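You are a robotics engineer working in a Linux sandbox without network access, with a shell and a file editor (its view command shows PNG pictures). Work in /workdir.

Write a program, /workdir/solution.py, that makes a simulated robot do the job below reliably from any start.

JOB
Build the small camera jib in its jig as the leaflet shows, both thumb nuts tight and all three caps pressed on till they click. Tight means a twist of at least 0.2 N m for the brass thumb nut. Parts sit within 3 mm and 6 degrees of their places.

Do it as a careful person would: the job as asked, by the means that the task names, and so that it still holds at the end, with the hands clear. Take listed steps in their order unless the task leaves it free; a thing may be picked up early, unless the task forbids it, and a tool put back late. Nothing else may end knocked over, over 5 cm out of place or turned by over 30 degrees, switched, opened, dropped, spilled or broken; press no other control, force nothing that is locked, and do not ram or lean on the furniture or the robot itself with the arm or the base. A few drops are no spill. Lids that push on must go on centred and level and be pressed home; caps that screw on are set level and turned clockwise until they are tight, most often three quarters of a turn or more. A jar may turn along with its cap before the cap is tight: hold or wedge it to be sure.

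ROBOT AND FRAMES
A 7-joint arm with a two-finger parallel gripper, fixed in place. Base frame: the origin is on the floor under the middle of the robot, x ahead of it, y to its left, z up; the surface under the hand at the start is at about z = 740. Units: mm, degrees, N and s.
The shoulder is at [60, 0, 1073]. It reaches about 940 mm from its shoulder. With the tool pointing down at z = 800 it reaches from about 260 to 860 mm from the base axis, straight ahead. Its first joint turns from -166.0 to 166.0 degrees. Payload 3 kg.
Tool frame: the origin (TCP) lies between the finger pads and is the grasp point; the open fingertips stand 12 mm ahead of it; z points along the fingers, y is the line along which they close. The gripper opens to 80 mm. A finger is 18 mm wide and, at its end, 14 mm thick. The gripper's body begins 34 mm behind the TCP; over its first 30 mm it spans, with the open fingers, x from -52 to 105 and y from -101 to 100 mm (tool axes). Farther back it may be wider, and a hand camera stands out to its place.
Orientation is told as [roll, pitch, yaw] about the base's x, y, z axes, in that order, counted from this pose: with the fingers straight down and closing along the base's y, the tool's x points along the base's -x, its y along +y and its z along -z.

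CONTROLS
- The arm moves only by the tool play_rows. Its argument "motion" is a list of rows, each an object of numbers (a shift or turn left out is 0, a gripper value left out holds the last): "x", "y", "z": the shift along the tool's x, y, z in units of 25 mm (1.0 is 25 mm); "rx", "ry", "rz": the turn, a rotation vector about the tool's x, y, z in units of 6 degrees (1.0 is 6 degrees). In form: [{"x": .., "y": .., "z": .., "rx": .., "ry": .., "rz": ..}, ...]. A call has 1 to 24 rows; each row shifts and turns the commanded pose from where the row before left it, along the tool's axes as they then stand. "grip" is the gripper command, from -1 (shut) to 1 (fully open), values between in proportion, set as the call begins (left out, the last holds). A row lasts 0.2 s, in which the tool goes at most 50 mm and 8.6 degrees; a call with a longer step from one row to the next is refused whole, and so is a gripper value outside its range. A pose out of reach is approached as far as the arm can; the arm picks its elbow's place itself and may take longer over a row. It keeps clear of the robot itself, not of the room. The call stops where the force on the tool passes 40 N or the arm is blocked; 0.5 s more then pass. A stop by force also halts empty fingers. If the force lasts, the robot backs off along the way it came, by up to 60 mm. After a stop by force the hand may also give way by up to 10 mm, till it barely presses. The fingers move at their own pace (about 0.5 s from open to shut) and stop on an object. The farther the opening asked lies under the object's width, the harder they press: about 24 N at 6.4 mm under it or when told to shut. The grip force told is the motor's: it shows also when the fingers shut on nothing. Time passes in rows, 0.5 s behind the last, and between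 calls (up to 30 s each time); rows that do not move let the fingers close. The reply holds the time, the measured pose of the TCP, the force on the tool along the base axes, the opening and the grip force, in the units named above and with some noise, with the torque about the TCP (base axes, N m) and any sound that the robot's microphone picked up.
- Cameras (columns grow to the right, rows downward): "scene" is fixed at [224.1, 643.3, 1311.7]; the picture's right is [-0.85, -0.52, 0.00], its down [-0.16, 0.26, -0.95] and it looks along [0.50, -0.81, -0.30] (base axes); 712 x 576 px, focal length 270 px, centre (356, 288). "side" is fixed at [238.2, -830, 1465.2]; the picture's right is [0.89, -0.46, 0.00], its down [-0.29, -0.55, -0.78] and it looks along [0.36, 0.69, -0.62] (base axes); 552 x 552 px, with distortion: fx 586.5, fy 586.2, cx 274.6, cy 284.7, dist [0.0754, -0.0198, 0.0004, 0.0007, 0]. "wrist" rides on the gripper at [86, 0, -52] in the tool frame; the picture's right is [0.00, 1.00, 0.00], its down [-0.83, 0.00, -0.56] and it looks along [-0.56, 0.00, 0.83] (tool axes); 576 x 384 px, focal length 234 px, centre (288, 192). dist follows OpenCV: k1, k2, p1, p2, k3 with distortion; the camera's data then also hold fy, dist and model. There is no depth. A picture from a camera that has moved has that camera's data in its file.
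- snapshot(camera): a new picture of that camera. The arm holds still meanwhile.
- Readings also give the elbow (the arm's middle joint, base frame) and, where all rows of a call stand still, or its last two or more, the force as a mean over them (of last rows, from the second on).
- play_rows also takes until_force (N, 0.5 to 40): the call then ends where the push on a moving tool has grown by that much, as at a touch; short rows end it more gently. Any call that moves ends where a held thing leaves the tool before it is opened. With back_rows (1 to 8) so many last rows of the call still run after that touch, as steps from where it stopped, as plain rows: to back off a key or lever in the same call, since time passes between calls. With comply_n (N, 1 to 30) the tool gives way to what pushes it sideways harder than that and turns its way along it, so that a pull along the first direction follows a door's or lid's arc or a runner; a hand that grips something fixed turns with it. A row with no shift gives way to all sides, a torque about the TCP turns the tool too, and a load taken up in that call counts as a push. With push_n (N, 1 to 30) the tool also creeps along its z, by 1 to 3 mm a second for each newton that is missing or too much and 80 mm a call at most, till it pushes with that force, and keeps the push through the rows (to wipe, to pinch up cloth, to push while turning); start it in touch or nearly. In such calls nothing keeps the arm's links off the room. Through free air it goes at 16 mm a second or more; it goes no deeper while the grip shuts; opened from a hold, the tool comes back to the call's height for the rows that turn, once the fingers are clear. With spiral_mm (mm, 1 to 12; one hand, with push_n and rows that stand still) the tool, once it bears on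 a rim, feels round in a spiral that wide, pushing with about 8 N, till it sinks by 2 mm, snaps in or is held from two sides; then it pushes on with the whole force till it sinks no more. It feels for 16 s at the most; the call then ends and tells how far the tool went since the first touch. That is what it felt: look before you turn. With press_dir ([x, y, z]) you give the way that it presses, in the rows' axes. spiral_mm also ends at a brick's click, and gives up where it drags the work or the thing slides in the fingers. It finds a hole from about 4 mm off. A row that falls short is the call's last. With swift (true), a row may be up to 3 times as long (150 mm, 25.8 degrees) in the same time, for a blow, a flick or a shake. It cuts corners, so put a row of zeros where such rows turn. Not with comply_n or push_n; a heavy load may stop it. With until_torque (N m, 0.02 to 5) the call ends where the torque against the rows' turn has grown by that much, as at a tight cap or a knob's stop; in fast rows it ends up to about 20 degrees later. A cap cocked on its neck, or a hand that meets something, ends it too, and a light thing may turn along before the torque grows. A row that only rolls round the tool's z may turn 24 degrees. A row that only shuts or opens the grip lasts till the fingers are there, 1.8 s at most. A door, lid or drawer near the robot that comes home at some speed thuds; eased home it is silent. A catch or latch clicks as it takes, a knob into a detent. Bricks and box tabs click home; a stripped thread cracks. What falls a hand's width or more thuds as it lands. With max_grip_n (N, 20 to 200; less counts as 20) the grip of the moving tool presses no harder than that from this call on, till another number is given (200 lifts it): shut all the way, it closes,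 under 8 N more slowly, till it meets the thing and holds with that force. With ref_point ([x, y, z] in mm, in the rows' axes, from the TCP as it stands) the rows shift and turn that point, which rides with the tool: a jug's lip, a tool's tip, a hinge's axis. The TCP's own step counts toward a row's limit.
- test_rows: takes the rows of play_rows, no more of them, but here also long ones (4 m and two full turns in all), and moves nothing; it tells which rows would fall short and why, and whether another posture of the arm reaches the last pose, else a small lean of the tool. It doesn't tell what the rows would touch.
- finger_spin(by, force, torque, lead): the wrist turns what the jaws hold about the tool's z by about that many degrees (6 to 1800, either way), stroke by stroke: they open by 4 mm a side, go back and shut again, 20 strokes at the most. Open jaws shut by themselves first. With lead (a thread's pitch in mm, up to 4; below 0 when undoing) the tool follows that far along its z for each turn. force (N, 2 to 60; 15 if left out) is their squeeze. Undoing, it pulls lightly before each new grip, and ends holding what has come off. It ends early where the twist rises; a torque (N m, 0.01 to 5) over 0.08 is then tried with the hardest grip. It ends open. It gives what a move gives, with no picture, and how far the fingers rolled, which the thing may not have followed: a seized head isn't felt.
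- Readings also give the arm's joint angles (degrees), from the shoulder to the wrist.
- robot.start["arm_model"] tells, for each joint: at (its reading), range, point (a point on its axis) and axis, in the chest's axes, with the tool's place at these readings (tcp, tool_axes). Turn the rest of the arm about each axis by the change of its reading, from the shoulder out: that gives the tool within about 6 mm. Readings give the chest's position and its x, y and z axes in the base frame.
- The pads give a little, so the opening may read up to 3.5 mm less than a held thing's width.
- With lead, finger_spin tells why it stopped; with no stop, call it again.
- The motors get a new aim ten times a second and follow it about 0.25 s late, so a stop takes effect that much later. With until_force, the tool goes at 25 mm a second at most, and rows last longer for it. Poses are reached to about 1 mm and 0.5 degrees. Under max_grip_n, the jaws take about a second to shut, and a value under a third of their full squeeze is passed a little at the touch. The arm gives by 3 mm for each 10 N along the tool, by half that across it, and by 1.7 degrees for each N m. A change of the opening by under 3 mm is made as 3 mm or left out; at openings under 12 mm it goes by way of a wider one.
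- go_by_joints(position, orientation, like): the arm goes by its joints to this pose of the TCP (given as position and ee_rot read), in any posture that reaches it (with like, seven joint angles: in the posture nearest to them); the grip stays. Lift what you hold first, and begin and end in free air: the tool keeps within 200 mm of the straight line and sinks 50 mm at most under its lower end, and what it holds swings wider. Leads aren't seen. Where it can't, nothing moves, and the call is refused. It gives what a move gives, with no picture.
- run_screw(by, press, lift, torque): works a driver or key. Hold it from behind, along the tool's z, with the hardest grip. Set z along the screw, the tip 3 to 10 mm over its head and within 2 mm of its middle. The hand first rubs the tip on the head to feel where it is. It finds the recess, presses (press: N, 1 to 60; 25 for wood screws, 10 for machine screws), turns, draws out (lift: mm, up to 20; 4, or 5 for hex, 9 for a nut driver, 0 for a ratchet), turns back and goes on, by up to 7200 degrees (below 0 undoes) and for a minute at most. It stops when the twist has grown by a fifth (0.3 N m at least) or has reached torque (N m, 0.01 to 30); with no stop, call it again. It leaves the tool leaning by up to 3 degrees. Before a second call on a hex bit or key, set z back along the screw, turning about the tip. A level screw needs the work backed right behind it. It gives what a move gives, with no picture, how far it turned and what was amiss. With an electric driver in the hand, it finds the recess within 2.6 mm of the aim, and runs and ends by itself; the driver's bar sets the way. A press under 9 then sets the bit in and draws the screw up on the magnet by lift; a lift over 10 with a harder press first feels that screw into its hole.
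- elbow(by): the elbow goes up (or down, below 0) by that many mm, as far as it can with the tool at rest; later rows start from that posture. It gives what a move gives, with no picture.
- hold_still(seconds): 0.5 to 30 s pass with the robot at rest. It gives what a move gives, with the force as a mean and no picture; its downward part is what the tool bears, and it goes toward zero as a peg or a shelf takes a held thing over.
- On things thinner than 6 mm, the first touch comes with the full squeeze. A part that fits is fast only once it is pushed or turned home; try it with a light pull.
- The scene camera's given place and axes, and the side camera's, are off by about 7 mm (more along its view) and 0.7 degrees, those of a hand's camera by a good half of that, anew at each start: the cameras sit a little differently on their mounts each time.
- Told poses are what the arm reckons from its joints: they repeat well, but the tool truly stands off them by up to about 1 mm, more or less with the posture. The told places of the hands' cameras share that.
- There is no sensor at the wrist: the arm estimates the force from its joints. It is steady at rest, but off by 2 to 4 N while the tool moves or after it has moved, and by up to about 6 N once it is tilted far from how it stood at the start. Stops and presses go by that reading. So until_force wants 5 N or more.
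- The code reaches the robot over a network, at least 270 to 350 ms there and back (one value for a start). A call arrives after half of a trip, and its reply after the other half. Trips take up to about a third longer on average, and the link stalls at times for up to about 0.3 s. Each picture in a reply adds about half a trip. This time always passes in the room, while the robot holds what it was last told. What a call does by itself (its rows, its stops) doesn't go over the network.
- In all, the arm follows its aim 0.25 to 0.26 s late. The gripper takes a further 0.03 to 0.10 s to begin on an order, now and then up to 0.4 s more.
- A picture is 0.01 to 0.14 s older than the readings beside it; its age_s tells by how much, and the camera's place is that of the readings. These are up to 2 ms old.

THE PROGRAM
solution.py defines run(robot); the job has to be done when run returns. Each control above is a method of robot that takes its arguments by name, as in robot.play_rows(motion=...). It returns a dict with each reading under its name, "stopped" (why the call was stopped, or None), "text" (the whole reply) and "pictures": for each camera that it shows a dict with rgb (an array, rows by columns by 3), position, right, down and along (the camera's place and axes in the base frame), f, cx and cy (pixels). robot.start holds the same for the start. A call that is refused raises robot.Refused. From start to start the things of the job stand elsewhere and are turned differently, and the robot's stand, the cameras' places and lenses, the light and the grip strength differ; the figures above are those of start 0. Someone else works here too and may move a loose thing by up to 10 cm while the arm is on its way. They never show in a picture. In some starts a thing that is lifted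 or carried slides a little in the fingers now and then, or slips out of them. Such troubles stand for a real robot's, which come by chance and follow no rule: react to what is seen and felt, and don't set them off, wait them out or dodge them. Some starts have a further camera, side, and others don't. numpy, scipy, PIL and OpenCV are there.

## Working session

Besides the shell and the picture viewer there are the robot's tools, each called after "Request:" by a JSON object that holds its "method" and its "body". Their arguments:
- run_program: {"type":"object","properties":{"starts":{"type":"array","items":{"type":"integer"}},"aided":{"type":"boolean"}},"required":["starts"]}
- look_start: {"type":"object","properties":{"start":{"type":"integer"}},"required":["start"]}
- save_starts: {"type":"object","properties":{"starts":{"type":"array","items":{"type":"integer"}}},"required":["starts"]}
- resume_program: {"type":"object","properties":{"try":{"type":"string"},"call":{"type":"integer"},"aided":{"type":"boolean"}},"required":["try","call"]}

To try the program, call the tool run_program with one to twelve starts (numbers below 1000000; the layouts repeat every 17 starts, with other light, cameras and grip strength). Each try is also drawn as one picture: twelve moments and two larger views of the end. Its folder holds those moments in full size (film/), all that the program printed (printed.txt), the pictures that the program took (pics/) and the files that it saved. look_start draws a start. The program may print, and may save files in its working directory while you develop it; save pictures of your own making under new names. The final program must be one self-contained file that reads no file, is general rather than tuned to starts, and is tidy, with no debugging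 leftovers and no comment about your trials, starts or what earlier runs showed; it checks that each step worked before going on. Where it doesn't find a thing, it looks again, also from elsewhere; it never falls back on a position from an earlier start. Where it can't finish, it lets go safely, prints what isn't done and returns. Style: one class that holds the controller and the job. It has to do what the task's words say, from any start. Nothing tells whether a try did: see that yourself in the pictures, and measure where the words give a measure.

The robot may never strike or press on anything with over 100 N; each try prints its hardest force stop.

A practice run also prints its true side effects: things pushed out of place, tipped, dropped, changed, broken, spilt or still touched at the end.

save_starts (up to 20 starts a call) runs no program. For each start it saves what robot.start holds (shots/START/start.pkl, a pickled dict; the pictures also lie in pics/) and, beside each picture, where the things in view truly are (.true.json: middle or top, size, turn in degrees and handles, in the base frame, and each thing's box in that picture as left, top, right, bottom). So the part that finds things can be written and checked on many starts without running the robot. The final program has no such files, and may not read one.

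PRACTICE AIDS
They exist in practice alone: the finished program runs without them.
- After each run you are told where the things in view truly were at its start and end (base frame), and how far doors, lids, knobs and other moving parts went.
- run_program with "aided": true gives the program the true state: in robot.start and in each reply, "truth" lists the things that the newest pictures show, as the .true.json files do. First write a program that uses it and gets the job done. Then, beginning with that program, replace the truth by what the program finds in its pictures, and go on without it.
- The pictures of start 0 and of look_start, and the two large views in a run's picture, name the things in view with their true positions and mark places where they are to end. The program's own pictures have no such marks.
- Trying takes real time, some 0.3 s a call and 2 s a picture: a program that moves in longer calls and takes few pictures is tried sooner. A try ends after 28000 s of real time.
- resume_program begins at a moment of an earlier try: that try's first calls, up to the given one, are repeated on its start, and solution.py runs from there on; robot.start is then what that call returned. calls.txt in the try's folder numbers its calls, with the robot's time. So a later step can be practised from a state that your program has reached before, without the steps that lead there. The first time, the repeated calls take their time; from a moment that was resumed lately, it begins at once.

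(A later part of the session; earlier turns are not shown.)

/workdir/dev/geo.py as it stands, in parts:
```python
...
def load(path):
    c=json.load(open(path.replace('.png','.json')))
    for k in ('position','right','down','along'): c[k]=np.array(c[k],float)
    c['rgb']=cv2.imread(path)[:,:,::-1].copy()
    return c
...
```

Request:
{"method": "run_program", "body": {"starts": [1108,1111,1076,1016], "aided": true}}

```text
start 1108: the program ran to its end; ended at 1730 s after 879 calls; force stops 15, the hardest at 42 N; side effects: none; picture: runs/034_start1108/film.png
truly, at the start (base frame, mm): mast bracket middle [831.0, 156.0, 761.0], turned -122.0 degrees; camera bracket middle [750.0, -450.0, 763.0], turned -88.0 degrees; spacer middle [590.0, -294.0, 744.0], turned -99.0 degrees; spacer middle [445.0, -336.0, 744.0], turned -64.0 degrees; spacer middle [522.0, -372.0, 744.0], turned -124.0 degrees; spacer middle [597.0, -444.0, 744.0], turned -107.0 degrees; jib boom middle [535.0, -101.0, 765.0], turned -91.0 degrees; leveling bar middle [627.0, -53.0, 746.0], turned -103.0 degrees; large counterweight middle [473.0, 18.0, 747.0], turned -86.0 degrees; small counterweight middle [686.0, 125.0, 746.0], turned -95.0 degrees; brass thumb nut middle [630.0, 124.0, 748.0], turned -101.0 degrees; pin cap middle [628.0, -517.0, 747.0], turned -92.0 degrees; brass thumb nut middle [822.0, 242.0, 748.0], turned -110.0 degrees; pin cap middle [717.0, -528.0, 747.0], turned -76.0 degrees; post cap middle [537.0, 166.0, 748.0], turned -117.0 degrees
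truly, at the end (base frame, mm): mast bracket middle [748.0, -75.0, 773.0], turned -90.0 degrees; camera bracket middle [756.0, -331.0, 775.0], turned -90.0 degrees; spacer middle [793.0, -75.0, 770.0], turned -62.0 degrees; spacer middle [793.0, -315.0, 770.0], turned -19.0 degrees; spacer middle [738.0, -75.0, 770.0], turned -79.0 degrees; spacer middle [738.0, -315.0, 770.0], turned -30.0 degrees; jib boom middle [738.0, -130.0, 799.0], turned -90.0 degrees; leveling bar middle [793.0, -195.0, 780.0], turned 90.0 degrees; large counterweight middle [739.0, 55.0, 793.0], turned -25.0 degrees; small counterweight middle [739.0, 55.0, 806.0], turned -57.0 degrees; brass thumb nut middle [793.0, -75.0, 794.0], turned -143.0 degrees; pin cap middle [738.0, -315.0, 794.0], turned -87.0 degrees; brass thumb nut middle [738.0, -75.0, 794.0], turned -159.0 degrees; pin cap middle [793.0, -315.0, 794.0], turned -73.0 degrees; post cap middle [739.0, 55.0, 821.0], turned -132.0 degrees; leaflet middle [1015.0, -172.0, 873.0], turned -89.0 degrees
Trying the camera bracket again: the camera bracket hangs by a thinner place.
Trying the spacer again: the spacer does not go on.
Trying the spacer again: the spacer does not go on.
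The jib is built.

start 1111: the program ran to its end; ended at 1504 s after 756 calls; force stops 14, the hardest at 43 N; side effects: none; picture: runs/034_start1111/film.png
truly, at the start (base frame, mm): mast bracket middle [741.0, 157.0, 761.0], turned -78.0 degrees; camera bracket middle [729.0, -403.0, 763.0], turned -96.0 degrees; spacer middle [587.0, -388.0, 744.0], turned -97.0 degrees; spacer middle [498.0, -424.0, 744.0], turned -70.0 degrees; spacer middle [642.0, -405.0, 744.0], turned -78.0 degrees; spacer middle [613.0, -447.0, 744.0], turned -109.0 degrees; jib boom middle [541.0, -155.0, 765.0], turned -76.0 degrees; leveling bar middle [651.0, -108.0, 746.0], turned -94.0 degrees; large counterweight middle [534.0, 119.0, 747.0], turned -90.0 degrees; small counterweight middle [632.0, 140.0, 746.0], turned -91.0 degrees; brass thumb nut middle [849.0, 247.0, 748.0], turned -115.0 degrees; pin cap middle [685.0, -468.0, 747.0], turned -106.0 degrees; brass thumb nut middle [739.0, 272.0, 748.0], turned -114.0 degrees; pin cap middle [797.0, -466.0, 747.0], turned -90.0 degrees; post cap middle [668.0, 238.0, 748.0], turned -68.0 degrees
truly, at the end (base frame, mm): mast bracket middle [748.0, -75.0, 773.0], turned -90.0 degrees; camera bracket middle [756.0, -332.0, 775.0], turned -90.0 degrees; spacer middle [738.0, -75.0, 770.0], turned -67.0 degrees; spacer middle [738.0, -315.0, 770.0], turned -27.0 degrees; spacer middle [793.0, -75.0, 770.0], turned -62.0 degrees; spacer middle [792.0, -316.0, 770.0], turned -65.0 degrees; jib boom middle [738.0, -130.0, 799.0], turned -90.0 degrees; leveling bar middle [793.0, -195.0, 780.0], turned 90.0 degrees; large counterweight middle [737.0, 56.0, 793.0], turned -45.0 degrees; small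 counterweight middle [737.0, 56.0, 806.0], turned -99.0 degrees; brass thumb nut middle [793.0, -75.0, 794.0], turned -150.0 degrees; pin cap middle [738.0, -315.0, 794.0], turned -107.0 degrees; brass thumb nut middle [738.0, -75.0, 794.0], turned -156.0 degrees; pin cap middle [793.0, -315.0, 794.0], turned -94.0 degrees; post cap middle [737.0, 55.0, 821.0], turned -78.0 degrees; leaflet middle [1030.0, -89.0, 873.0], turned -91.0 degrees
Trying the small counterweight again: the small counterweight slipped out of the fingers.
The jib is built.

start 1076: the program ran to its end; ended at 1872 s after 905 calls; force stops 11, the hardest at 42 N; side effects: none; picture: runs/034_start1076/film.png
truly, at the start (base frame, mm): mast bracket middle [703.0, 137.0, 761.0], turned -126.0 degrees; camera bracket middle [843.0, -439.0, 763.0], turned -75.0 degrees; spacer middle [529.0, -335.0, 744.0], turned -67.0 degrees; spacer middle [594.0, -486.0, 744.0], turned -60.0 degrees; spacer middle [747.0, -404.0, 744.0], turned -86.0 degrees; spacer middle [648.0, -455.0, 744.0], turned -78.0 degrees; jib boom middle [570.0, -58.0, 765.0], turned -96.0 degrees; leveling bar middle [649.0, -174.0, 746.0], turned -87.0 degrees; large counterweight middle [485.0, 37.0, 747.0], turned -65.0 degrees; small counterweight middle [547.0, 265.0, 746.0], turned -79.0 degrees; brass thumb nut middle [743.0, 218.0, 748.0], turned -66.0 degrees; pin cap middle [540.0, -447.0, 747.0], turned -111.0 degrees; brass thumb nut middle [831.0, 270.0, 748.0], turned -75.0 degrees; pin cap middle [757.0, -524.0, 747.0], turned -90.0 degrees; post cap middle [553.0, 188.0, 748.0], turned -71.0 degrees
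truly, at the end (base frame, mm): mast bracket middle [748.0, -75.0, 773.0], turned -90.0 degrees; camera bracket middle [756.0, -331.0, 775.0], turned -90.0 degrees; spacer middle [739.0, -75.0, 770.0], turned -32.0 degrees; spacer middle [738.0, -315.0, 770.0], turned 12.0 degrees; spacer middle [793.0, -75.0, 770.0], turned -52.0 degrees; spacer middle [793.0, -315.0, 770.0], turned -18.0 degrees; jib boom middle [738.0, -129.0, 799.0], turned -90.0 degrees; leveling bar middle [793.0, -195.0, 780.0], turned -90.0 degrees; large counterweight middle [740.0, 56.0, 793.0], turned 2.0 degrees; small counterweight middle [739.0, 56.0, 806.0], turned -109.0 degrees; brass thumb nut middle [793.0, -75.0, 794.0], turned -105.0 degrees; pin cap middle [793.0, -315.0, 794.0], turned -94.0 degrees; brass thumb nut middle [738.0, -75.0, 794.0], turned -126.0 degrees; pin cap middle [738.0, -315.0, 794.0], turned -87.0 degrees; post cap middle [740.0, 56.0, 821.0], turned -86.0 degrees; leaflet middle [998.0, 6.0, 873.0], turned -81.0 degrees
Trying the camera bracket again: the camera bracket slipped out of the fingers.
Trying the spacer again: the spacer has slid in the fingers.
Trying the pin cap again: the pin cap has slid in the fingers.
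Trying the large counterweight again: the large counterweight slipped out of the fingers.
The jib is built.

start 1016: the program ran to its end; ended at 1612 s after 782 calls; force stops 9, the hardest at 44 N; side effects: none; picture: runs/034_start1016/film.png
truly, at the start (base frame, mm): mast bracket middle [768.0, 133.0, 761.0], turned -89.0 degrees; camera bracket middle [848.0, -434.0, 763.0], turned -71.0 degrees; spacer middle [552.0, -405.0, 744.0], turned -104.0 degrees; spacer middle [544.0, -459.0, 744.0], turned -89.0 degrees; spacer middle [628.0, -347.0, 744.0], turned -93.0 degrees; spacer middle [616.0, -398.0, 744.0], turned -94.0 degrees; jib boom middle [539.0, -132.0, 765.0], turned -103.0 degrees; leveling bar middle [637.0, -104.0, 746.0], turned -87.0 degrees; large counterweight middle [599.0, 132.0, 747.0], turned -70.0 degrees; small counterweight middle [475.0, 185.0, 746.0], turned -61.0 degrees; brass thumb nut middle [749.0, 280.0, 748.0], turned -58.0 degrees; pin cap middle [638.0, -537.0, 747.0], turned -62.0 degrees; brass thumb nut middle [873.0, 255.0, 748.0], turned -65.0 degrees; pin cap middle [708.0, -469.0, 747.0], turned -79.0 degrees; post cap middle [684.0, 207.0, 748.0], turned -56.0 degrees
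truly, at the end (base frame, mm): mast bracket middle [748.0, -75.0, 773.0], turned -90.0 degrees; camera bracket middle [756.0, -331.0, 775.0], turned -90.0 degrees; spacer middle [792.0, -315.0, 770.0], turned -59.0 degrees; spacer middle [738.0, -315.0, 770.0], turned -45.0 degrees; spacer middle [793.0, -75.0, 770.0], turned -77.0 degrees; spacer middle [738.0, -75.0, 770.0], turned -64.0 degrees; jib boom middle [737.0, -130.0, 799.0], turned -90.0 degrees; leveling bar middle [793.0, -195.0, 780.0], turned -90.0 degrees; large counterweight middle [738.0, 54.0, 793.0], turned -25.0 degrees; small counterweight middle [738.0, 55.0, 806.0], turned -91.0 degrees; brass thumb nut middle [738.0, -75.0, 794.0], turned -101.0 degrees; pin cap middle [738.0, -315.0, 794.0], turned -47.0 degrees; brass thumb nut middle [793.0, -75.0, 794.0], turned -105.0 degrees; pin cap middle [793.0, -315.0, 794.0], turned -79.0 degrees; post cap middle [738.0, 55.0, 821.0], turned -71.0 degrees; leaflet middle [991.0, -21.0, 873.0], turned -95.0 degrees
Trying the camera bracket again: the camera bracket does not go on.
Trying the camera bracket again: the camera bracket hangs by a thinner place.
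The jib is built.
```

```bash
cd /workdir; cat dev/nuts.py | head -40; export PYTHONPATH=$PYTHONPATH:dev; python3 dev/nuts.py 1108 -143 -159; python3 dev/nuts.py 1111 -150 -156; python3 dev/nuts.py 1076 -105 -126; python3 dev/nuts.py 1016 -105 -101; grep -v '    >' runs/034_start1108/log.txt | awk '/STEP spacer/{f=1} /STEP boom/{f=0} f' | cut -c1-260
```

```text
"""usage: nuts.py run_dir end_yaw_at_793 end_yaw_at_738 ... : angle of each nut past its set-on yaw"""
import sys,re,json,glob,numpy as np
def rows(d):
    for l in open(d+'/log.txt'):
        m=re.match(r'\[(\d+)\]\s+> (.*?)\[(.*?)\] \[(.*?)\] F \[(.*?)\] T \[(.*?)\] w (\S+) (\S+)',l)
        if m: yield dict(n=int(m[1]),opt=m[2],p=eval(m[3]),r=eval(m[4]),F=eval(m[5]),T=eval(m[6]),w=float(m[7]),g=float(m[8]),l=l)
        else: yield dict(l=l,opt=None)
def seton(d):
    k=int(d.split('start')[1])%17
    tr={}
    for f in glob.glob(f'/workdir/shots/{k}/pics/*.true.json'):
        t=json.load(open(f)); t=t['things'] if isinstance(t,dict) else t
        for x in t:
            if 'nut' in x['name']: tr[tuple(np.round(np.array(x['centre'][:2])/20))]=[np.array(x['centre'][:2]),x['yaw'],'']
    nuts=list(tr.values()); out=[]; state=None; last=None; grip=0
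    for r in rows(d):
        if 'pick thumb nut' in r['l']: state='picking'
        elif r['opt'] is not None:
            if state=='picking' and 'grip=-1' in r['opt'] and r['w']>20:
                nut=min(nuts,key=lambda n:np.linalg.norm(n[0]-r['p'][:2])); y0=r['r'][2]; state='held'; grip=r['g']
            elif state=='held' and ('left the tool' in r['l'] or ('grip=' in r['opt'] and 'grip=-1' not in r['opt'])):
                nut[1]+=r['r'][2]-y0; nut[0]=np.array(r['p'][:2]); state=None
                if 'left' in r['l']: nut[2]+='?'
            last=r
        elif state=='held' and ' down ' in r['l']:
            nut[1]+=last['r'][2]-y0; nut[0]=np.array([0,0]); out.append((nut[1],nut[2])); state=None
    return out,grip
if __name__=='__main__':
    a=sys.argv[1:]
    for d,e1,e2 in zip(a[::3],a[1::3],a[2::3]):
        d=glob.glob(f'/workdir/runs/*_start{d}')[-1] if d.isdigit() else d
        out,g=seton(d)
        print(d[-12:],'grip',g,[f'{(y-float(e)+180)%360-180:.0f}{q}' for (y,q),e in zip(out,(e1,e2))])
34_start1108 grip 24.4 ['27', '26']
34_start1111 grip 25.5 ['21', '27']
34_start1076 grip 26.2 ['24', '28']
34_start1016 grip 43.8 ['26', '28']
[102] STEP spacer t 214.6
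[105]   seen spacer [ 590.76 -293.78  740.  ] 0.0 0.73 was [ 590.07 -293.91  740.  ]
[105]   pick spacer 0 2.3 lean 0 yaw -30.0 open 38 early 0 left None cost 8.54
[110]   still [ 0.14  0.09 -0.    0.   -0.   -0.  ] 0.87
[115]   hold [ 1.4  -0.04  0.1  -0.   -0.03  0.  ] 0.28 wide [-1.16  0.29  3.   -0.03  2.94  0.  ] 0.65 shift 3.66
[115]   local [-1.08  0.04 -0.01  0.    0.   -0.01] 0.95
[118]   down [ 0.78 -0.01  2.51]
[119]   spiral n row 8: it sank and bears again, or is held from two sides; the commanded pose is now the measured one
[119]   down [-0.92 -1.71  2.51]
[120]   down [-0.42 -1.81  2.41]
[124]   hold [ 1.06 -0.08  0.13  0.02  0.04  0.  ] 0.39 wide [-1.98  0.36  3.04 -0.07  1.09  0.  ] 0.72 shift 3.76
[124]   local [-0.98 -0.35 -0.01 -0.    0.   -0.07] 0.9
[127]   down [0.51 0.07 2.61]
[128]   spiral : it sank and bears again, or is held from two sides; the commanded pose is now the measured one
[128]   down [-1.19 -0.03  2.71]
[129]   down [-0.59 -0.03  2.51]
[130] TROUBLE the spacer does not go on
[148] map boom 536,-101,740 -91 s0.74; levelling bar 627,-53,740 77 s0.72; large counterweight 473,18,740 0 s0.83; small counterweight 686,125,740 -0 s0.82; thumb nut 631,124,740 -0 s0.75; thumb nut 823,241,740 0 s0.70; post cap 537,166,740 0 s0.74; pin cap 62
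[157]   study spacer [ 589.62 -294.38  744.  ] slant 0.0 up [0. 0. 1.] score 0.75 TRUE ([590.0, -294.0, 744.0], 0, -92.0)
[160]   seen spacer [ 590.7  -293.81  740.  ] 0.0 0.72 was [ 589.62 -294.38  740.  ]
[160]   pick spacer 0 2.3 lean 0 yaw -30.0 open 38 early 0 left None cost 8.54
[163]   still [ 0.27  0.11  0.   -0.   -0.    0.  ] 0.82
[168]   hold [-1.42  0.47 -0.09 -0.08  0.1   0.  ] 0.55 wide [-0.69  0.35 -1.02 -0.07  2.34  0.01] 0.55 shift 1.58
[168]   local [-1.14  0.32  0.   -0.    0.   -0.04] 0.96
[170]   down [-0.13 -0.1  -0.2 ]
[175]   check spacer [ 0.38  0.56  0.   -0.   -0.01 -0.  ] 0.83
[175] STEP spacer t 359.3
[184]   study spacer [ 521.82 -372.66  744.  ] slant 0.0 up [-0. -0.  1.] score 0.75 TRUE ([522.0, -372.0, 744.0], 0, -124.0)
[187]   seen spacer [ 522.64 -371.99  740.  ] -0.0 0.66 was [ 521.82 -372.66  740.  ]
[187]   pick spacer 0 2.3 lean 0 yaw -45.0 open 38 early 0 left None cost 8.92
[190]   still [ 0.14  0.37 -0.   -0.   -0.    0.  ] 0.87
[195]   hold [-1.4   0.44 -0.07 -0.07  0.13  0.  ] 0.63 wide [-1.65  0.43 -0.06 -0.07  1.16  0.  ] 0.68 shift 1.6
[195]   local [-0.26  0.39  0.   -0.    0.   -0.02] 0.93
[196]   down [ 1.01 -0.32 26.9 ]
[197]   spiral : it sank and bears again, or is held from two sides; the commanded pose is now the measured one
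[197]   down [-0.29 -0.22 -0.5 ]
[202]   check spacer [ 1.07  0.3   0.   -0.   -0.    0.  ] 0.77
[202] STEP spacer t 412.5
[211]   study spacer [ 445.03 -336.56  744.  ] slant 0.0 up [-0.  0.  1.] score 0.75 TRUE ([445.0, -336.0, 744.0], 0, -64.0)
[214]   seen spacer [ 445.82 -335.67  740.  ] 0.0 0.74 was [ 445.03 -336.56  740.  ]
[214]   pick spacer 0 2.3 lean 3 yaw -45.0 open 38 early 0 left None cost 11.35
[218]   still [ 0.4   0.07 -0.   -0.   -0.   -0.  ] 0.83
[223]   hold [-1.07  0.36 -0.05 -0.05  0.12 -0.  ] 0.59 wide [-1.53  0.38  0.2  -0.06  0.7   0.  ] 0.59 shift 1.53
[223]   local [ 0.45  0.47 -0.   -0.    0.    0.01] 0.9
[226]   down [ 0.32 -0.59 29.5 ]
[227]   spiral : it sank and bears again, or is held from two sides; the commanded pose is now the measured one
[227]   down [-2.38  0.01 -0.3 ]
[232]   check spacer [-0.27  0.2  -0.   -0.    0.   -0.  ] 0.79
[232] STEP spacer t 471.7
[241]   study spacer [ 596.55 -444.12  744.  ] slant 0.0 up [0. 0. 1.] score 0.71 TRUE ([597.0, -444.0, 744.0], 0, -107.0)
[244]   seen spacer [ 597.37 -443.38  740.  ] -0.0 0.67 was [ 596.55 -444.12  740.  ]
[244]   pick spacer 0 2.3 lean 0 yaw -45.0 open 38 early 0 left None cost 10.1
[247]   still [ 0.39  0.07  0.   -0.   -0.   -0.  ] 0.78
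[252]   hold [ 0.98  0.06  0.13 -0.01  0.01  0.  ] 0.36 wide [-0.74  0.37  2.42 -0.03  3.44  0.  ] 0.57 shift 3.08
[252]   local [-0.72  0.61  0.   -0.   -0.    0.01] 0.73
[255]   down [ 0.32 -0.81  2.3 ]
[256]   spiral : it sank and bears again, or is held from two sides; the commanded pose is now the measured one
[256]   down [-2.18 -0.41  2.  ]
[257]   down [-1.48 -0.81  1.9 ]
[261]   hold [0.26 0.04 0.06 0.01 0.07 0.  ] 0.34 wide [ 0.35  0.12 -0.34 -0.02  5.23  0.  ] 0.51 shift 2.2
[261]   local [-0.66  0.5   0.   -0.    0.    0.01] 0.88
[264]   down [-0.32 -0.13  1.7 ]
[265]   spiral n row 8: it sank and bears again, or is held from two sides; the commanded pose is now the measured one
[265]   down [-1.72 -1.93  2.  ]
[266]   down [-1.32 -2.13  1.8 ]
[267] TROUBLE the spacer does not go on
[286] map boom 536,-101,740 -91 s0.71; levelling bar 627,-53,740 77 s0.75; large counterweight 473,18,740 0 s0.82; small counterweight 686,125,740 -0 s0.78; thumb nut 631,124,740 -0 s0.76; thumb nut 823,241,740 0 s0.67; post cap 538,166,740 -0 s0.71; pin cap 6
[296]   study spacer [ 598.07 -443.79  744.  ] slant 0.0 up [-0. -0.  1.] score 0.71 TRUE ([599.0, -444.0, 744.0], 0, -74.0)
[299]   seen spacer [ 598.89 -443.38  740.  ] 0.0 0.67 was [ 598.07 -443.79  740.  ]
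[299]   pick spacer 0 2.3 lean 0 yaw -45.0 open 38 early 0 left None cost 10.1
[302]   still [ 0.4   0.35 -0.   -0.   -0.   -0.  ] 0.82
[307]   hold [-1.06  0.48 -0.05 -0.07  0.12  0.  ] 0.49 wide [-1.09  0.47 -0.27 -0.08  1.56  0.  ] 0.51 shift 1.2
[307]   local [-0.95 -0.17 -0.    0.    0.    0.01] 0.71
[310]   down [0.2  0.34 0.  ]
[315]   check spacer [-0.2   1.27  0.01 -0.   -0.01 -0.  ] 0.71
```

View /workdir/runs/034_start1108/film.png

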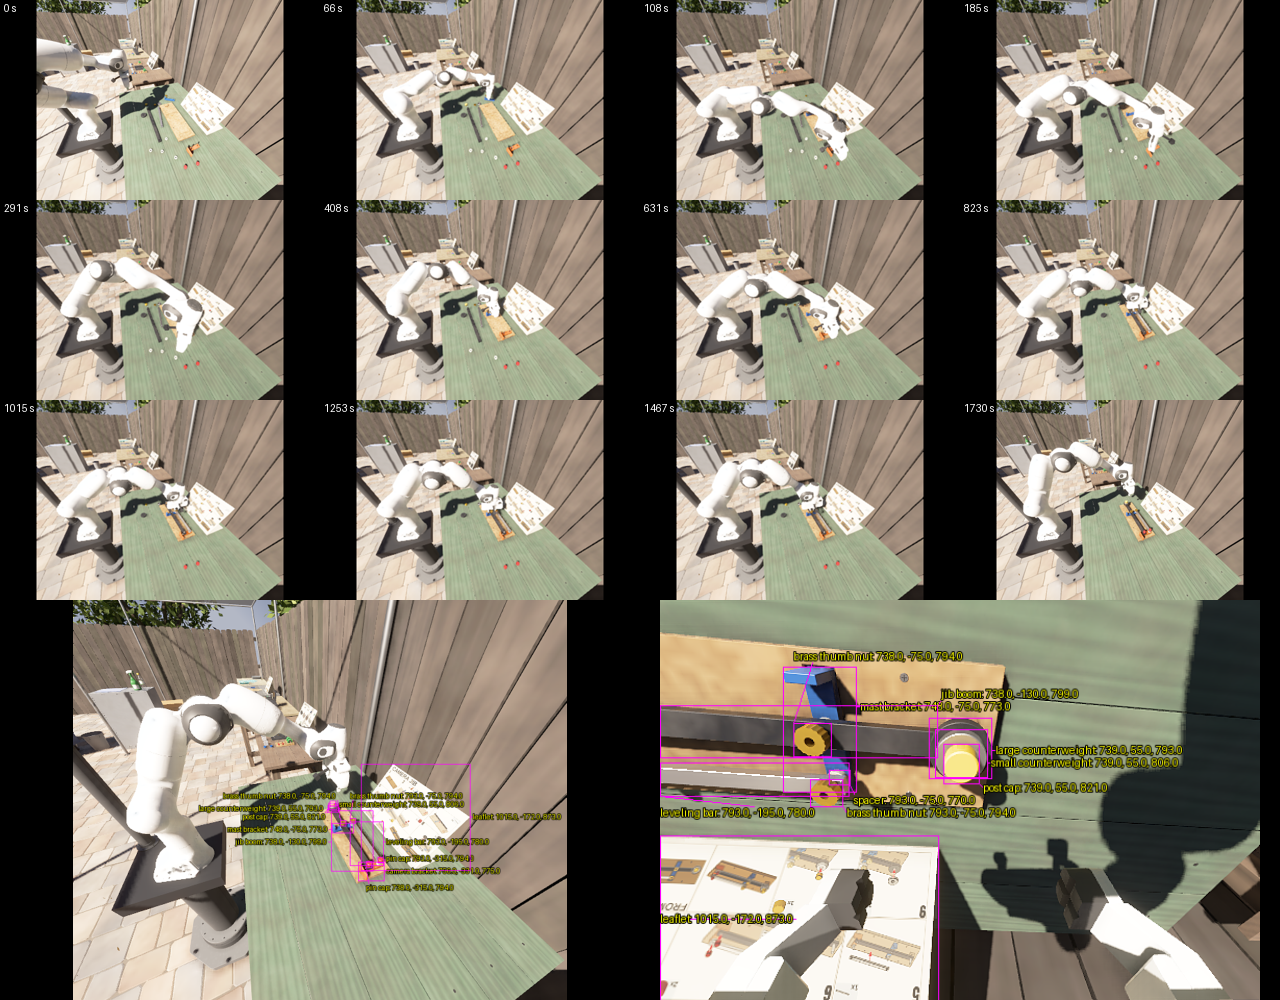

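```bash
cd /workdir; awk '/STEP thumb nut/{f=1} /STEP pin cap/{f=0} f' runs/034_start1111/log.txt | grep -v '    >' | cut -c1-200
```

```text
[196] STEP thumb nut t 353.7
[199]   seen thumb nut [849.61 246.45 740.  ] -0.0 0.79 was [849.76 246.48 740.  ]
[199]   pick thumb nut 0 5.0 lean 12 yaw 15.0 open 41.4 early 0 left None cost 9.03
[203]   still [-0.12  0.35  0.   -0.    0.   -0.  ] 0.81
[213]   seen thumb nut [581.85  28.28 740.  ] 0.0 0.81 was [580.25  28.66 740.  ]
[213]   pick thumb nut 0 5.0 lean 0 yaw -0.0 open 41.4 early 0 left None cost 6.27
[217]   still [-0.02  0.02 -0.   -0.   -0.   -0.  ] 0.9
[222]   hold [-0.6  -0.4   0.05  0.05 -0.28 -0.  ] 0.7 wide [-1.88 -0.42  1.03  0.05 -1.94 -0.  ] 0.9 shift 2.86
[222]   local [-0.03 -0.43  0.01 -0.    0.    0.04] 0.91
[225]   down [-0.5   0.62  7.09]
[226]   started [-0.6  -0.28  6.89]
[320]   nut -0.1 [793.02 -76.46 804.5 ] -90.0 90.0
[343]   nut 0.4 [792.93 -76.46 804.5 ] -90.0 90.0
[352]   rub 116 3.3 -0.05
[358]   rub 110 5.8 -0.02
[366]   rub 143 3.5 -0.08
[374]   rub 102 4.3 -0.16
[382]   rub 81 6.8 0.22
[390]   rub 94 3.8 0.06
[398]   rub 66 2.3 -0.17
[404]   rub 170 35.5 0.23
[409]   check thumb nut [ 0.47  0.97  0.01 -0.   -0.01  0.  ] 0.94
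[409] STEP thumb nut t 816.5
[412]   seen thumb nut [739.96 271.33 740.  ] -0.0 0.8 was [739.5  271.32 740.  ]
[412]   pick thumb nut 0 5.0 lean 0 yaw 15.0 open 41.4 early 0 left None cost 6.54
[415]   still [-0.1   0.11 -0.   -0.   -0.   -0.  ] 0.81
[420]   hold [-0.33 -0.41  0.09  0.05 -0.22  0.  ] 0.66 wide [-2.23 -0.28  1.39  0.02 -1.56  0.  ] 0.79 shift 3.18
[420]   local [ 0.74  0.39  0.01 -0.    0.   -0.  ] 0.93
[423]   down [-0.11  0.5   6.99]
[424]   started [-0.21 -0.2   6.89]
[518]   nut 0.0 [737.79 -75.8  804.5 ] -90.0 90.0
[537]   nut 0.0 [737.52 -75.8  804.5 ] -90.0 90.0
[545]   rub 54 6.1 -0.03
[553]   rub 167 3.2 0.0
[559]   rub 12 4.9 -0.04
[567]   rub 74 3.1 0.03
[575]   rub 170 33.9 0.05
[582]   rub 74 5.1 -0.19
[589]   rub 57 5.5 0.06
[595]   rub 109 5.1 0.08
[600]   check thumb nut [-0.06  0.27  0.01 -0.   -0.01 -0.  ] 0.87
```

```bash
cd /workdir; awk '/STEP thumb nut/{f++} f==1' runs/034_start1111/log.txt | cut -c1-220 | (head -32; echo ...; tail -75)
```

```text
[196] STEP thumb nut t 353.7
[197]     > grip=1 [763.4, -187.8, 904.1] [-0.2, 0.0, -15.1] F [0.2, -0.5, 0.4] T [-0.04, -0.1, -0.15] w 80.0 0.2  
[198]     >  [831.8, 241.9, 823.6] [0.1, -11.9, 17.6] F [-0.8, -2.5, 0.9] T [0.13, -0.2, 0.04] w 80.0 0.0  
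[199]   seen thumb nut [849.61 246.45 740.  ] -0.0 0.79 was [849.76 246.48 740.  ]
[199]   pick thumb nut 0 5.0 lean 12 yaw 15.0 open 41.4 early 0 left None cost 9.03
[200]     >  [848.8, 246.4, 783.6] [0.1, -12.0, 15.2] F [-1.9, -1.9, 0.4] T [0.25, -0.12, -0.08] w 80.0 0.0  
[201]     > grip=0.035 [848.7, 246.3, 783.5] [0.1, -12.0, 14.7] F [-1.7, -1.9, -0.5] T [0.3, -0.1, -0.07] w 41.0 0.1  
[202]     >  [849.3, 246.9, 783.2] [0.1, -11.9, 15.2] F [-0.6, -2.2, 0.1] T [0.16, 0.06, -0.12] w 41.0 0.0  
[203]   still [-0.12  0.35  0.   -0.    0.   -0.  ] 0.81
[204]     > until_force=10 [849.9, 245.8, 759.1] [0.1, -11.9, 15.2] F [0.6, -2.5, 0.8] T [0.04, 0.18, -0.04] w 41.0 0.1  
[205]     > grip=-1 [850.1, 245.3, 759.0] [-0.2, -12.0, 14.9] F [0.4, -1.8, -0.4] T [0.03, -0.03, -0.04] w 25.0 24.5  
[206]     >  [581.1, 29.1, 816.1] [0.1, -11.9, 1.1] F [-0.6, -2.4, 0.2] T [0.11, -0.1, -0.04] w 25.0 25.3  
[207]     >  [580.4, 28.4, 778.2] [0.1, -11.9, 0.6] F [-0.2, -4.1, 1.0] T [0.02, -0.03, 0.26] w 25.0 25.0  
[208]     > until_force=7 [581.5, 29.1, 759.2] [0.1, -11.9, 0.6] F [1.2, -2.8, 0.9] T [0.12, 0.2, 0.14] w 25.0 24.5 STOP row 7: force 
[209]     > grip=-0.025 [580.8, 28.6, 759.1] [0.1, -11.9, 0.6] F [1.4, -2.4, -0.1] T [0.16, 0.21, 0.19] w 39.0 0.0  
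[210]     >  [579.5, 28.3, 799.5] [0.1, -12.1, 0.6] F [-0.4, -2.5, 1.2] T [0.23, 0.06, -0.01] w 39.0 0.1  
[211]     > grip=1 [579.8, 28.4, 799.7] [0.1, -12.1, 0.6] F [-0.1, -2.2, 0.9] T [0.16, 0.15, -0.06] w 80.0 0.0  
[212]     >  [578.7, 28.3, 824.8] [0.0, -0.2, 3.0] F [0.3, -2.8, -1.1] T [0.11, 0.11, -0.11] w 80.0 0.0  
[213]   seen thumb nut [581.85  28.28 740.  ] 0.0 0.81 was [580.25  28.66 740.  ]
[213]   pick thumb nut 0 5.0 lean 0 yaw -0.0 open 41.4 early 0 left None cost 6.27
[214]     >  [581.5, 28.6, 781.8] [-0.1, 0.0, -0.2] F [0.1, -2.5, -0.3] T [0.14, -0.02, 0.17] w 80.0 0.0  
[215]     > grip=0.035 [581.6, 28.6, 781.3] [-0.1, 0.0, -0.1] F [0.0, -2.7, -0.7] T [0.12, 0.04, 0.14] w 41.0 0.0  
[216]     >  [582.0, 27.6, 782.3] [-0.1, 0.0, -0.1] F [0.0, -2.3, -1.0] T [0.14, 0.03, 0.1] w 41.0 0.1  
[217]   still [-0.02  0.02 -0.   -0.   -0.   -0.  ] 0.9
[218]     > until_force=10 [582.1, 29.0, 757.2] [-0.1, 0.0, 0.3] F [-0.4, -3.1, -0.3] T [0.18, -0.06, 0.11] w 41.0 0.1  
[219]     > grip=-1 [582.3, 28.8, 757.5] [0.3, 0.2, 0.3] F [0.5, -2.3, 0.1] T [0.14, 0.03, 0.22] w 25.0 25.0  
[220]     >  [793.1, -76.4, 820.2] [0.1, 0.0, -0.1] F [-1.5, -1.4, -1.5] T [-0.02, -0.09, 0.05] w 25.0 25.4  
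[221]     >  [794.2, -75.7, 821.3] [-0.2, -0.1, -0.1] F [-1.2, -1.5, -1.4] T [0.05, -0.11, -0.02] w 25.0 25.2  
[222]   hold [-0.6  -0.4   0.05  0.05 -0.28 -0.  ] 0.7 wide [-1.88 -0.42  1.03  0.05 -1.94 -0.  ] 0.9 shift 2.86
[222]   local [-0.03 -0.43  0.01 -0.    0.    0.04] 0.91
[223]     >  [794.4, -75.7, 819.8] [-0.2, -0.1, -0.1] F [-1.0, -1.7, -1.4] T [0.21, -0.12, 0.16] w 25.0 24.9  
[224]     >  [793.7, -76.7, 820.9] [0.2, 0.1, 0.4] F [-0.4, -2.5, -1.2] T [0.3, 0.09, -0.01] w 25.0 25.1  
...
[343]   nut 0.4 [792.93 -76.46 804.5 ] -90.0 90.0
[344]     > max_grip_n=2e+02 [793.2, -76.3, 820.2] [0.1, 0.5, -89.7] F [1.0, -2.7, -1.4] T [0.11, -0.06, -0.05] w 0.0 19.4  
[345]     >  [792.9, -76.2, 824.7] [0.1, 0.5, -89.7] F [1.4, -2.0, -1.6] T [0.09, 0.22, -0.11] w 0.0 18.9  
[346]     > grip=-0.74 [792.9, -76.2, 824.6] [0.1, 0.5, -89.7] F [1.5, -2.0, -1.7] T [0.09, 0.24, -0.11] w 10.0 0.1  
[347]     >  [792.6, -75.8, 824.0] [0.3, 0.1, 78.1] F [-0.8, -0.6, 0.0] T [0.09, -0.24, 0.17] w 10.0 0.0  
[348]     >  [793.6, -76.6, 825.1] [-0.4, 0.3, 85.2] F [-1.2, -0.4, 1.5] T [-0.12, -0.21, -0.08] w 10.0 0.1  
[349]     >  [792.6, -77.1, 823.8] [0.0, -0.2, 85.0] F [-1.1, -0.6, 1.2] T [-0.05, -0.16, -0.05] w 10.0 0.1  
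[350]     > push_n=7 [792.8, -77.0, 814.0] [0.0, -0.1, 85.0] F [-1.5, 0.1, 7.9] T [-0.13, 0.21, 0.15] w 10.5 1.5  
[351]     > push_n=30 comply_n=3 [793.9, -77.1, 813.8] [0.1, 0.5, 84.7] F [-4.8, 1.9, 31.6] T [-0.05, 0.13, 0.13] w 11.0 2.2  
[352]     >  [793.4, -75.5, 813.9] [-0.2, 0.1, -31.2] F [-2.0, -1.0, 3.3] T [0.18, -0.06, -0.05] w 9.8 0.0 STOP row 17: the force on the tool passed its limit at 40 N (the readings are from after the stop) 
[352]   rub 116 3.3 -0.05
[353]     > push_n=2 [793.4, -75.5, 813.9] [-0.2, 0.0, -31.2] F [-0.4, -1.1, 2.5] T [0.18, -0.05, -0.05] w 10.0 0.0  
[354]     >  [793.9, -75.8, 822.1] [-0.3, 0.1, -31.2] F [-0.4, -0.3, -0.5] T [-0.28, -0.11, 0.02] w 10.0 0.0  
[355]     >  [792.6, -76.7, 824.4] [-0.1, 0.0, 85.1] F [-1.4, -0.2, -0.6] T [0.01, -0.13, -0.09] w 10.0 0.1  
[356]     > push_n=7 [792.8, -76.7, 813.7] [-0.1, 0.1, 84.9] F [-4.5, -1.5, 7.1] T [0.17, -0.25, 0.11] w 10.5 1.2  
[357]     > push_n=30 comply_n=3 [793.0, -76.7, 813.6] [0.1, 0.2, 85.0] F [-2.3, -1.7, 29.3] T [0.27, -0.3, 0.15] w 10.8 2.1  
[358]     >  [793.2, -78.0, 814.0] [-0.4, 0.2, -25.0] F [-3.6, 0.1, 5.8] T [0.14, -0.04, -0.02] w 10.0 0.0 STOP row 16: the force on the tool passed its limit at 40 N (the readings are from after the stop) 
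[358]   rub 110 5.8 -0.02
[359]     > push_n=2 [794.0, -77.3, 813.9] [-0.3, 0.1, -25.1] F [-0.6, -1.4, 3.0] T [0.11, -0.16, 0.0] w 10.0 0.0  
[360]     >  [793.5, -77.4, 822.9] [-0.4, 0.2, -25.1] F [-1.0, -2.4, -1.3] T [0.19, -0.18, -0.24] w 10.0 0.0  
[361]     >  [793.1, -77.0, 825.4] [-0.3, -0.1, 85.5] F [-0.3, -0.7, 0.3] T [0.06, -0.04, -0.19] w 10.0 0.0  
[362]     >  [792.6, -76.2, 823.6] [0.2, 0.1, 84.7] F [-0.8, -1.1, 0.0] T [0.26, -0.22, -0.08] w 10.0 0.0  
[363]     >  [793.0, -76.9, 824.0] [-0.3, -0.2, 84.7] F [-1.1, -0.5, -0.8] T [0.15, -0.09, -0.11] w 10.0 0.0  
[364]     > push_n=7 [793.5, -76.7, 813.8] [-0.2, -0.1, 84.7] F [-3.4, -1.6, 6.4] T [0.2, -0.12, 0.12] w 10.5 1.0  
[365]     > push_n=30 comply_n=3 [794.0, -76.7, 813.6] [0.1, 0.3, 85.0] F [-2.4, -1.5, 28.3] T [0.15, -0.05, 0.1] w 10.0 0.0  
[366]     >  [794.5, -75.4, 814.0] [-0.1, -0.2, -57.6] F [-2.3, -1.2, 3.5] T [0.04, -0.11, -0.08] w 10.0 0.0 STOP row 20: the force on the tool passed its limit at 40 N (the readings are from after the stop) 
[366]   rub 143 3.5 -0.08
[367]     > push_n=2 [794.5, -75.4, 814.0] [-0.1, -0.2, -57.7] F [-0.4, -1.5, 2.1] T [0.04, -0.13, -0.13] w 10.0 0.0  
[368]     >  [794.1, -75.2, 821.8] [-0.2, -0.2, -57.7] F [0.6, -0.4, 0.3] T [0.03, -0.13, -0.08] w 10.0 0.0  
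[369]     >  [792.7, -77.2, 824.0] [0.2, 0.1, 85.4] F [-0.4, -0.3, 0.6] T [0.04, -0.2, -0.11] w 10.0 0.1  
[370]     >  [793.5, -76.7, 824.6] [-0.2, -0.3, 84.6] F [-0.8, -0.8, 0.3] T [-0.03, -0.23, -0.04] w 10.0 0.1  
[371]     >  [792.2, -76.2, 824.5] [0.2, 0.0, 85.2] F [-0.7, -1.0, 0.6] T [0.07, -0.11, 0.03] w 10.0 0.0  
[372]     > push_n=7 [792.5, -76.4, 813.9] [0.1, 0.1, 85.1] F [-3.4, -2.2, 7.5] T [-0.01, 0.11, 0.09] w 9.5 0.0  
[373]     > push_n=30 comply_n=3 [794.2, -76.5, 813.8] [0.0, 0.2, 85.1] F [0.8, -3.0, 28.7] T [0.13, 0.19, -0.06] w 9.0 0.0  
[374]     >  [794.3, -76.0, 814.0] [-0.1, 0.1, -17.1] F [-4.3, -1.1, 4.3] T [-0.11, -0.22, -0.16] w 10.0 0.4 STOP row 15: the force on the tool passed its limit at 40 N (the readings are from after the stop) 
[374]   rub 102 4.3 -0.16
[375]     > push_n=2 [794.7, -76.5, 813.9] [-0.1, 0.1, -17.0] F [-2.0, -1.4, 2.9] T [-0.08, -0.26, -0.02] w 10.0 0.0  
[376]     >  [794.3, -76.7, 822.8] [-0.1, 0.2, -17.0] F [-0.2, -2.7, 0.1] T [0.14, -0.09, 0.05] w 10.0 0.0  
[377]     >  [792.7, -76.4, 825.8] [0.0, 0.2, 84.9] F [-1.1, -1.3, -0.3] T [0.04, 0.04, -0.1] w 10.0 0.1  
[378]     >  [792.5, -76.7, 823.0] [0.3, -0.2, 85.2] F [-1.0, -0.8, -0.3] T [-0.05, -0.12, -0.18] w 10.0 0.1  
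[379]     >  [793.4, -76.0, 824.5] [-0.5, -0.1, 84.7] F [-0.1, -2.0, -0.3] T [0.12, -0.01, -0.05] w 10.0 0.1  
[380]     > push_n=7 [793.9, -76.1, 813.9] [-0.4, 0.0, 84.7] F [-2.5, -3.0, 8.1] T [0.26, 0.25, 0.02] w 10.8 1.4  
[381]     > push_n=30 comply_n=3 [793.7, -76.1, 813.7] [-0.1, 0.1, 84.7] F [-0.5, -3.3, 29.2] T [0.33, 0.28, 0.01] w 10.0 0.4  
[382]     >  [792.8, -78.6, 813.9] [-0.1, 0.0, 4.1] F [-2.6, -2.0, 6.8] T [0.13, 0.22, 0.22] w 10.0 0.0 STOP row 12: the force on the tool passed its limit at 40 N (the readings are from after the stop) 
[382]   rub 81 6.8 0.22
[383]     > push_n=2 [793.4, -79.0, 814.1] [-0.2, -0.1, 3.9] F [0.6, -2.6, 0.4] T [0.13, 0.03, 0.03] w 10.0 0.0  
[384]     >  [793.2, -78.9, 824.0] [-0.2, -0.1, 3.9] F [-0.6, -1.2, -0.5] T [0.09, -0.12, 0.14] w 10.0 0.1  
[385]     >  [792.8, -76.0, 823.5] [0.4, 0.1, 85.3] F [-0.1, -0.3, -0.1] T [-0.25, 0.06, -0.22] w 10.0 0.1  
[386]     >  [793.5, -77.1, 824.5] [-0.1, -0.2, 84.5] F [0.3, -1.1, 0.8] T [0.05, 0.04, -0.15] w 10.0 0.0  
[387]     >  [793.0, -76.1, 824.5] [-0.2, -0.1, 85.1] F [0.2, -1.1, 0.8] T [0.15, 0.07, -0.1] w 10.0 0.0  
[388]     > push_n=7 [792.9, -76.4, 813.8] [-0.1, -0.1, 85.0] F [-3.7, -0.2, 7.4] T [0.06, -0.01, 0.18] w 10.5 1.7  
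[389]     > push_n=30 comply_n=3 [793.4, -76.4, 813.7] [0.1, 0.2, 85.4] F [-1.3, -0.7, 27.7] T [-0.05, -0.17, 0.2] w 9.8 0.1  
[390]     >  [794.1, -76.0, 813.9] [-0.1, 0.1, -9.2] F [-2.1, -1.7, 3.8] T [0.07, -0.21, 0.06] w 10.2 0.3 STOP row 14: the force on the tool passed its limit at 40 N (the readings are from after the stop) 
[390]   rub 94 3.8 0.06
[391]     > push_n=2 [794.2, -75.8, 813.9] [-0.1, 0.1, -9.2] F [-1.2, -2.0, 2.4] T [0.06, -0.21, 0.03] w 10.0 0.1  
[392]     >  [793.8, -75.9, 822.7] [-0.2, 0.1, -9.2] F [-0.6, -1.1, -0.1] T [-0.02, -0.12, -0.06] w 10.0 0.0  
[393]     >  [793.0, -76.0, 824.3] [0.3, -0.2, 85.2] F [-0.7, -3.7, 0.4] T [0.27, -0.01, -0.1] w 10.0 0.0  
[394]     >  [793.6, -76.9, 824.6] [-0.1, 0.3, 85.0] F [-0.3, -4.0, 0.7] T [0.31, -0.08, -0.11] w 10.0 0.0  
[395]     >  [792.3, -76.5, 823.6] [-0.1, 0.3, 85.0] F [-0.1, -4.2, 1.1] T [0.22, -0.15, 0.07] w 10.0 0.2  
[396]     > push_n=7 [792.3, -76.9, 813.8] [-0.1, 0.2, 85.0] F [-2.4, -3.5, 7.5] T [0.28, -0.09, 0.33] w 10.5 0.9  
[397]     > push_n=30 comply_n=3 [793.1, -76.7, 813.6] [0.1, 0.1, 84.7] F [-1.0, -3.7, 29.3] T [0.09, -0.02, 0.15] w 9.0 0.1  
[398]     >  [794.0, -76.5, 814.0] [-0.1, 0.2, 19.0] F [-1.0, -1.8, 2.3] T [0.08, 0.04, -0.17] w 10.0 0.0 STOP row 10: the force on the tool passed its limit at 40 N (the readings are from after the stop) 
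[398]   rub 66 2.3 -0.17
[399]     > push_n=2 [794.0, -76.5, 814.0] [-0.1, 0.1, 19.0] F [-0.5, -1.9, 2.0] T [0.09, 0.04, -0.17] w 10.0 0.2  
[400]     >  [793.6, -76.5, 821.6] [-0.1, 0.2, 19.0] F [-0.1, -1.3, -1.2] T [-0.06, 0.06, 0.26] w 10.0 0.1  
[401]     >  [793.3, -76.3, 824.1] [0.0, 0.0, 85.1] F [0.7, 0.0, 1.1] T [0.05, 0.17, -0.06] w 10.0 0.1  
[402]     > push_n=7 [793.4, -76.0, 813.8] [0.0, 0.1, 84.9] F [-2.1, -0.7, 6.8] T [-0.03, 0.11, -0.09] w 10.5 0.8  
[403]     > push_n=30 comply_n=3 [793.6, -76.1, 813.7] [0.1, 0.0, 85.1] F [-4.5, -0.5, 29.4] T [0.01, 0.06, 0.21] w 10.8 1.9  
[404]     >  [795.1, -83.4, 814.0] [0.1, -0.2, -84.7] F [-2.3, -13.5, 35.5] T [0.05, 0.26, 0.23] w 10.2 0.1  
[404]   rub 170 35.5 0.23
[405]     > push_n=2 [790.0, -76.2, 814.0] [-0.6, 0.3, -84.7] F [-1.0, -2.7, 2.2] T [0.26, -0.27, 0.16] w 10.0 0.1  
[406]     >  [790.5, -76.3, 843.9] [-0.6, 0.3, -84.7] F [0.6, -2.7, -0.3] T [-0.03, 0.08, 0.09] w 10.0 0.1  
[407]     > grip=1 [790.1, -76.1, 843.6] [-0.6, 0.5, -84.8] F [0.3, -2.2, 0.4] T [-0.01, 0.09, 0.02] w 79.5 0.1  
[408]     >  [791.6, -76.3, 870.9] [-0.2, 0.3, -5.8] F [-0.1, -3.6, 0.8] T [0.09, -0.07, -0.03] w 79.5 0.0  
[409]   check thumb nut [ 0.47  0.97  0.01 -0.   -0.01  0.  ] 0.94
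```

```bash
cd /workdir; cat > dev/nuts2.py <<'EOF'
"""aided dev runs: nut yaw by truth just before set-on and after tightening"""
import sys,glob,pickle,numpy as np
for d in sorted(sum([glob.glob(f'/workdir/runs/{r}_start*') for r in sys.argv[1:]],[])):
    seq={}
    for f in sorted(glob.glob(d+'/view_*.pkl'), key=lambda f:int(f.split('_')[-1][:-4])):
        v=pickle.load(open(f,'rb'))
        for t in v['truth'] or []:
            if 'nut' in t.get('name','') and 'centre' in t:
                c=t['centre']
                for x in (793,738):
                    if abs(c[0]-x)<6 and abs(c[1]+75)<6:
                        s=seq.setdefault(x,{})
                        if c[2]>806: s['on']=t['yaw']
                        elif c[2]<796: s['end']=t['yaw']
    print(d[-14:],{x:(s.get('on'),s.get('end'),(s['on']-s['end']+180)%360-180 if len(s)==2 else None) for x,s in seq.items()})
EOF
python3 dev/nuts2.py 034 033
```

```text
/033_start1026 {793: (-130.0, -155.0, 25.0), 738: (-129.0, -156.0, 27.0)}
/033_start1028 {793: (-105.0, -134.0, 29.0), 738: (-141.0, -170.0, 29.0)}
/033_start1035 {793: (-118.0, -148.0, 30.0), 738: (-129.0, -156.0, 27.0)}
/033_start1046 {793: (-160.0, 173.0, 27.0), 738: (-76.0, -101.0, 25.0)}
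/033_start1053 {793: (-118.0, -142.0, 24.0), 738: (-130.0, -158.0, 28.0)}
/033_start1071 {793: (-122.0, -150.0, 28.0), 738: (-128.0, -156.0, 28.0)}
/033_start1109 {793: (-112.0, -140.0, 28.0), 738: (-127.0, -154.0, 27.0)}
ns/033_start39 {793: (-81.0, -107.0, 26.0), 738: (-98.0, -126.0, 28.0)}
/034_start1016 {793: (-79.0, -105.0, 26.0), 738: (-73.0, -101.0, 28.0)}
/034_start1076 {793: (-80.0, -105.0, 25.0), 738: (-98.0, -126.0, 28.0)}
/034_start1108 {793: (-117.0, -143.0, 26.0), 738: (-133.0, -159.0, 26.0)}
/034_start1111 {793: (-127.0, -150.0, 23.0), 738: (-128.0, -156.0, 28.0)}
```

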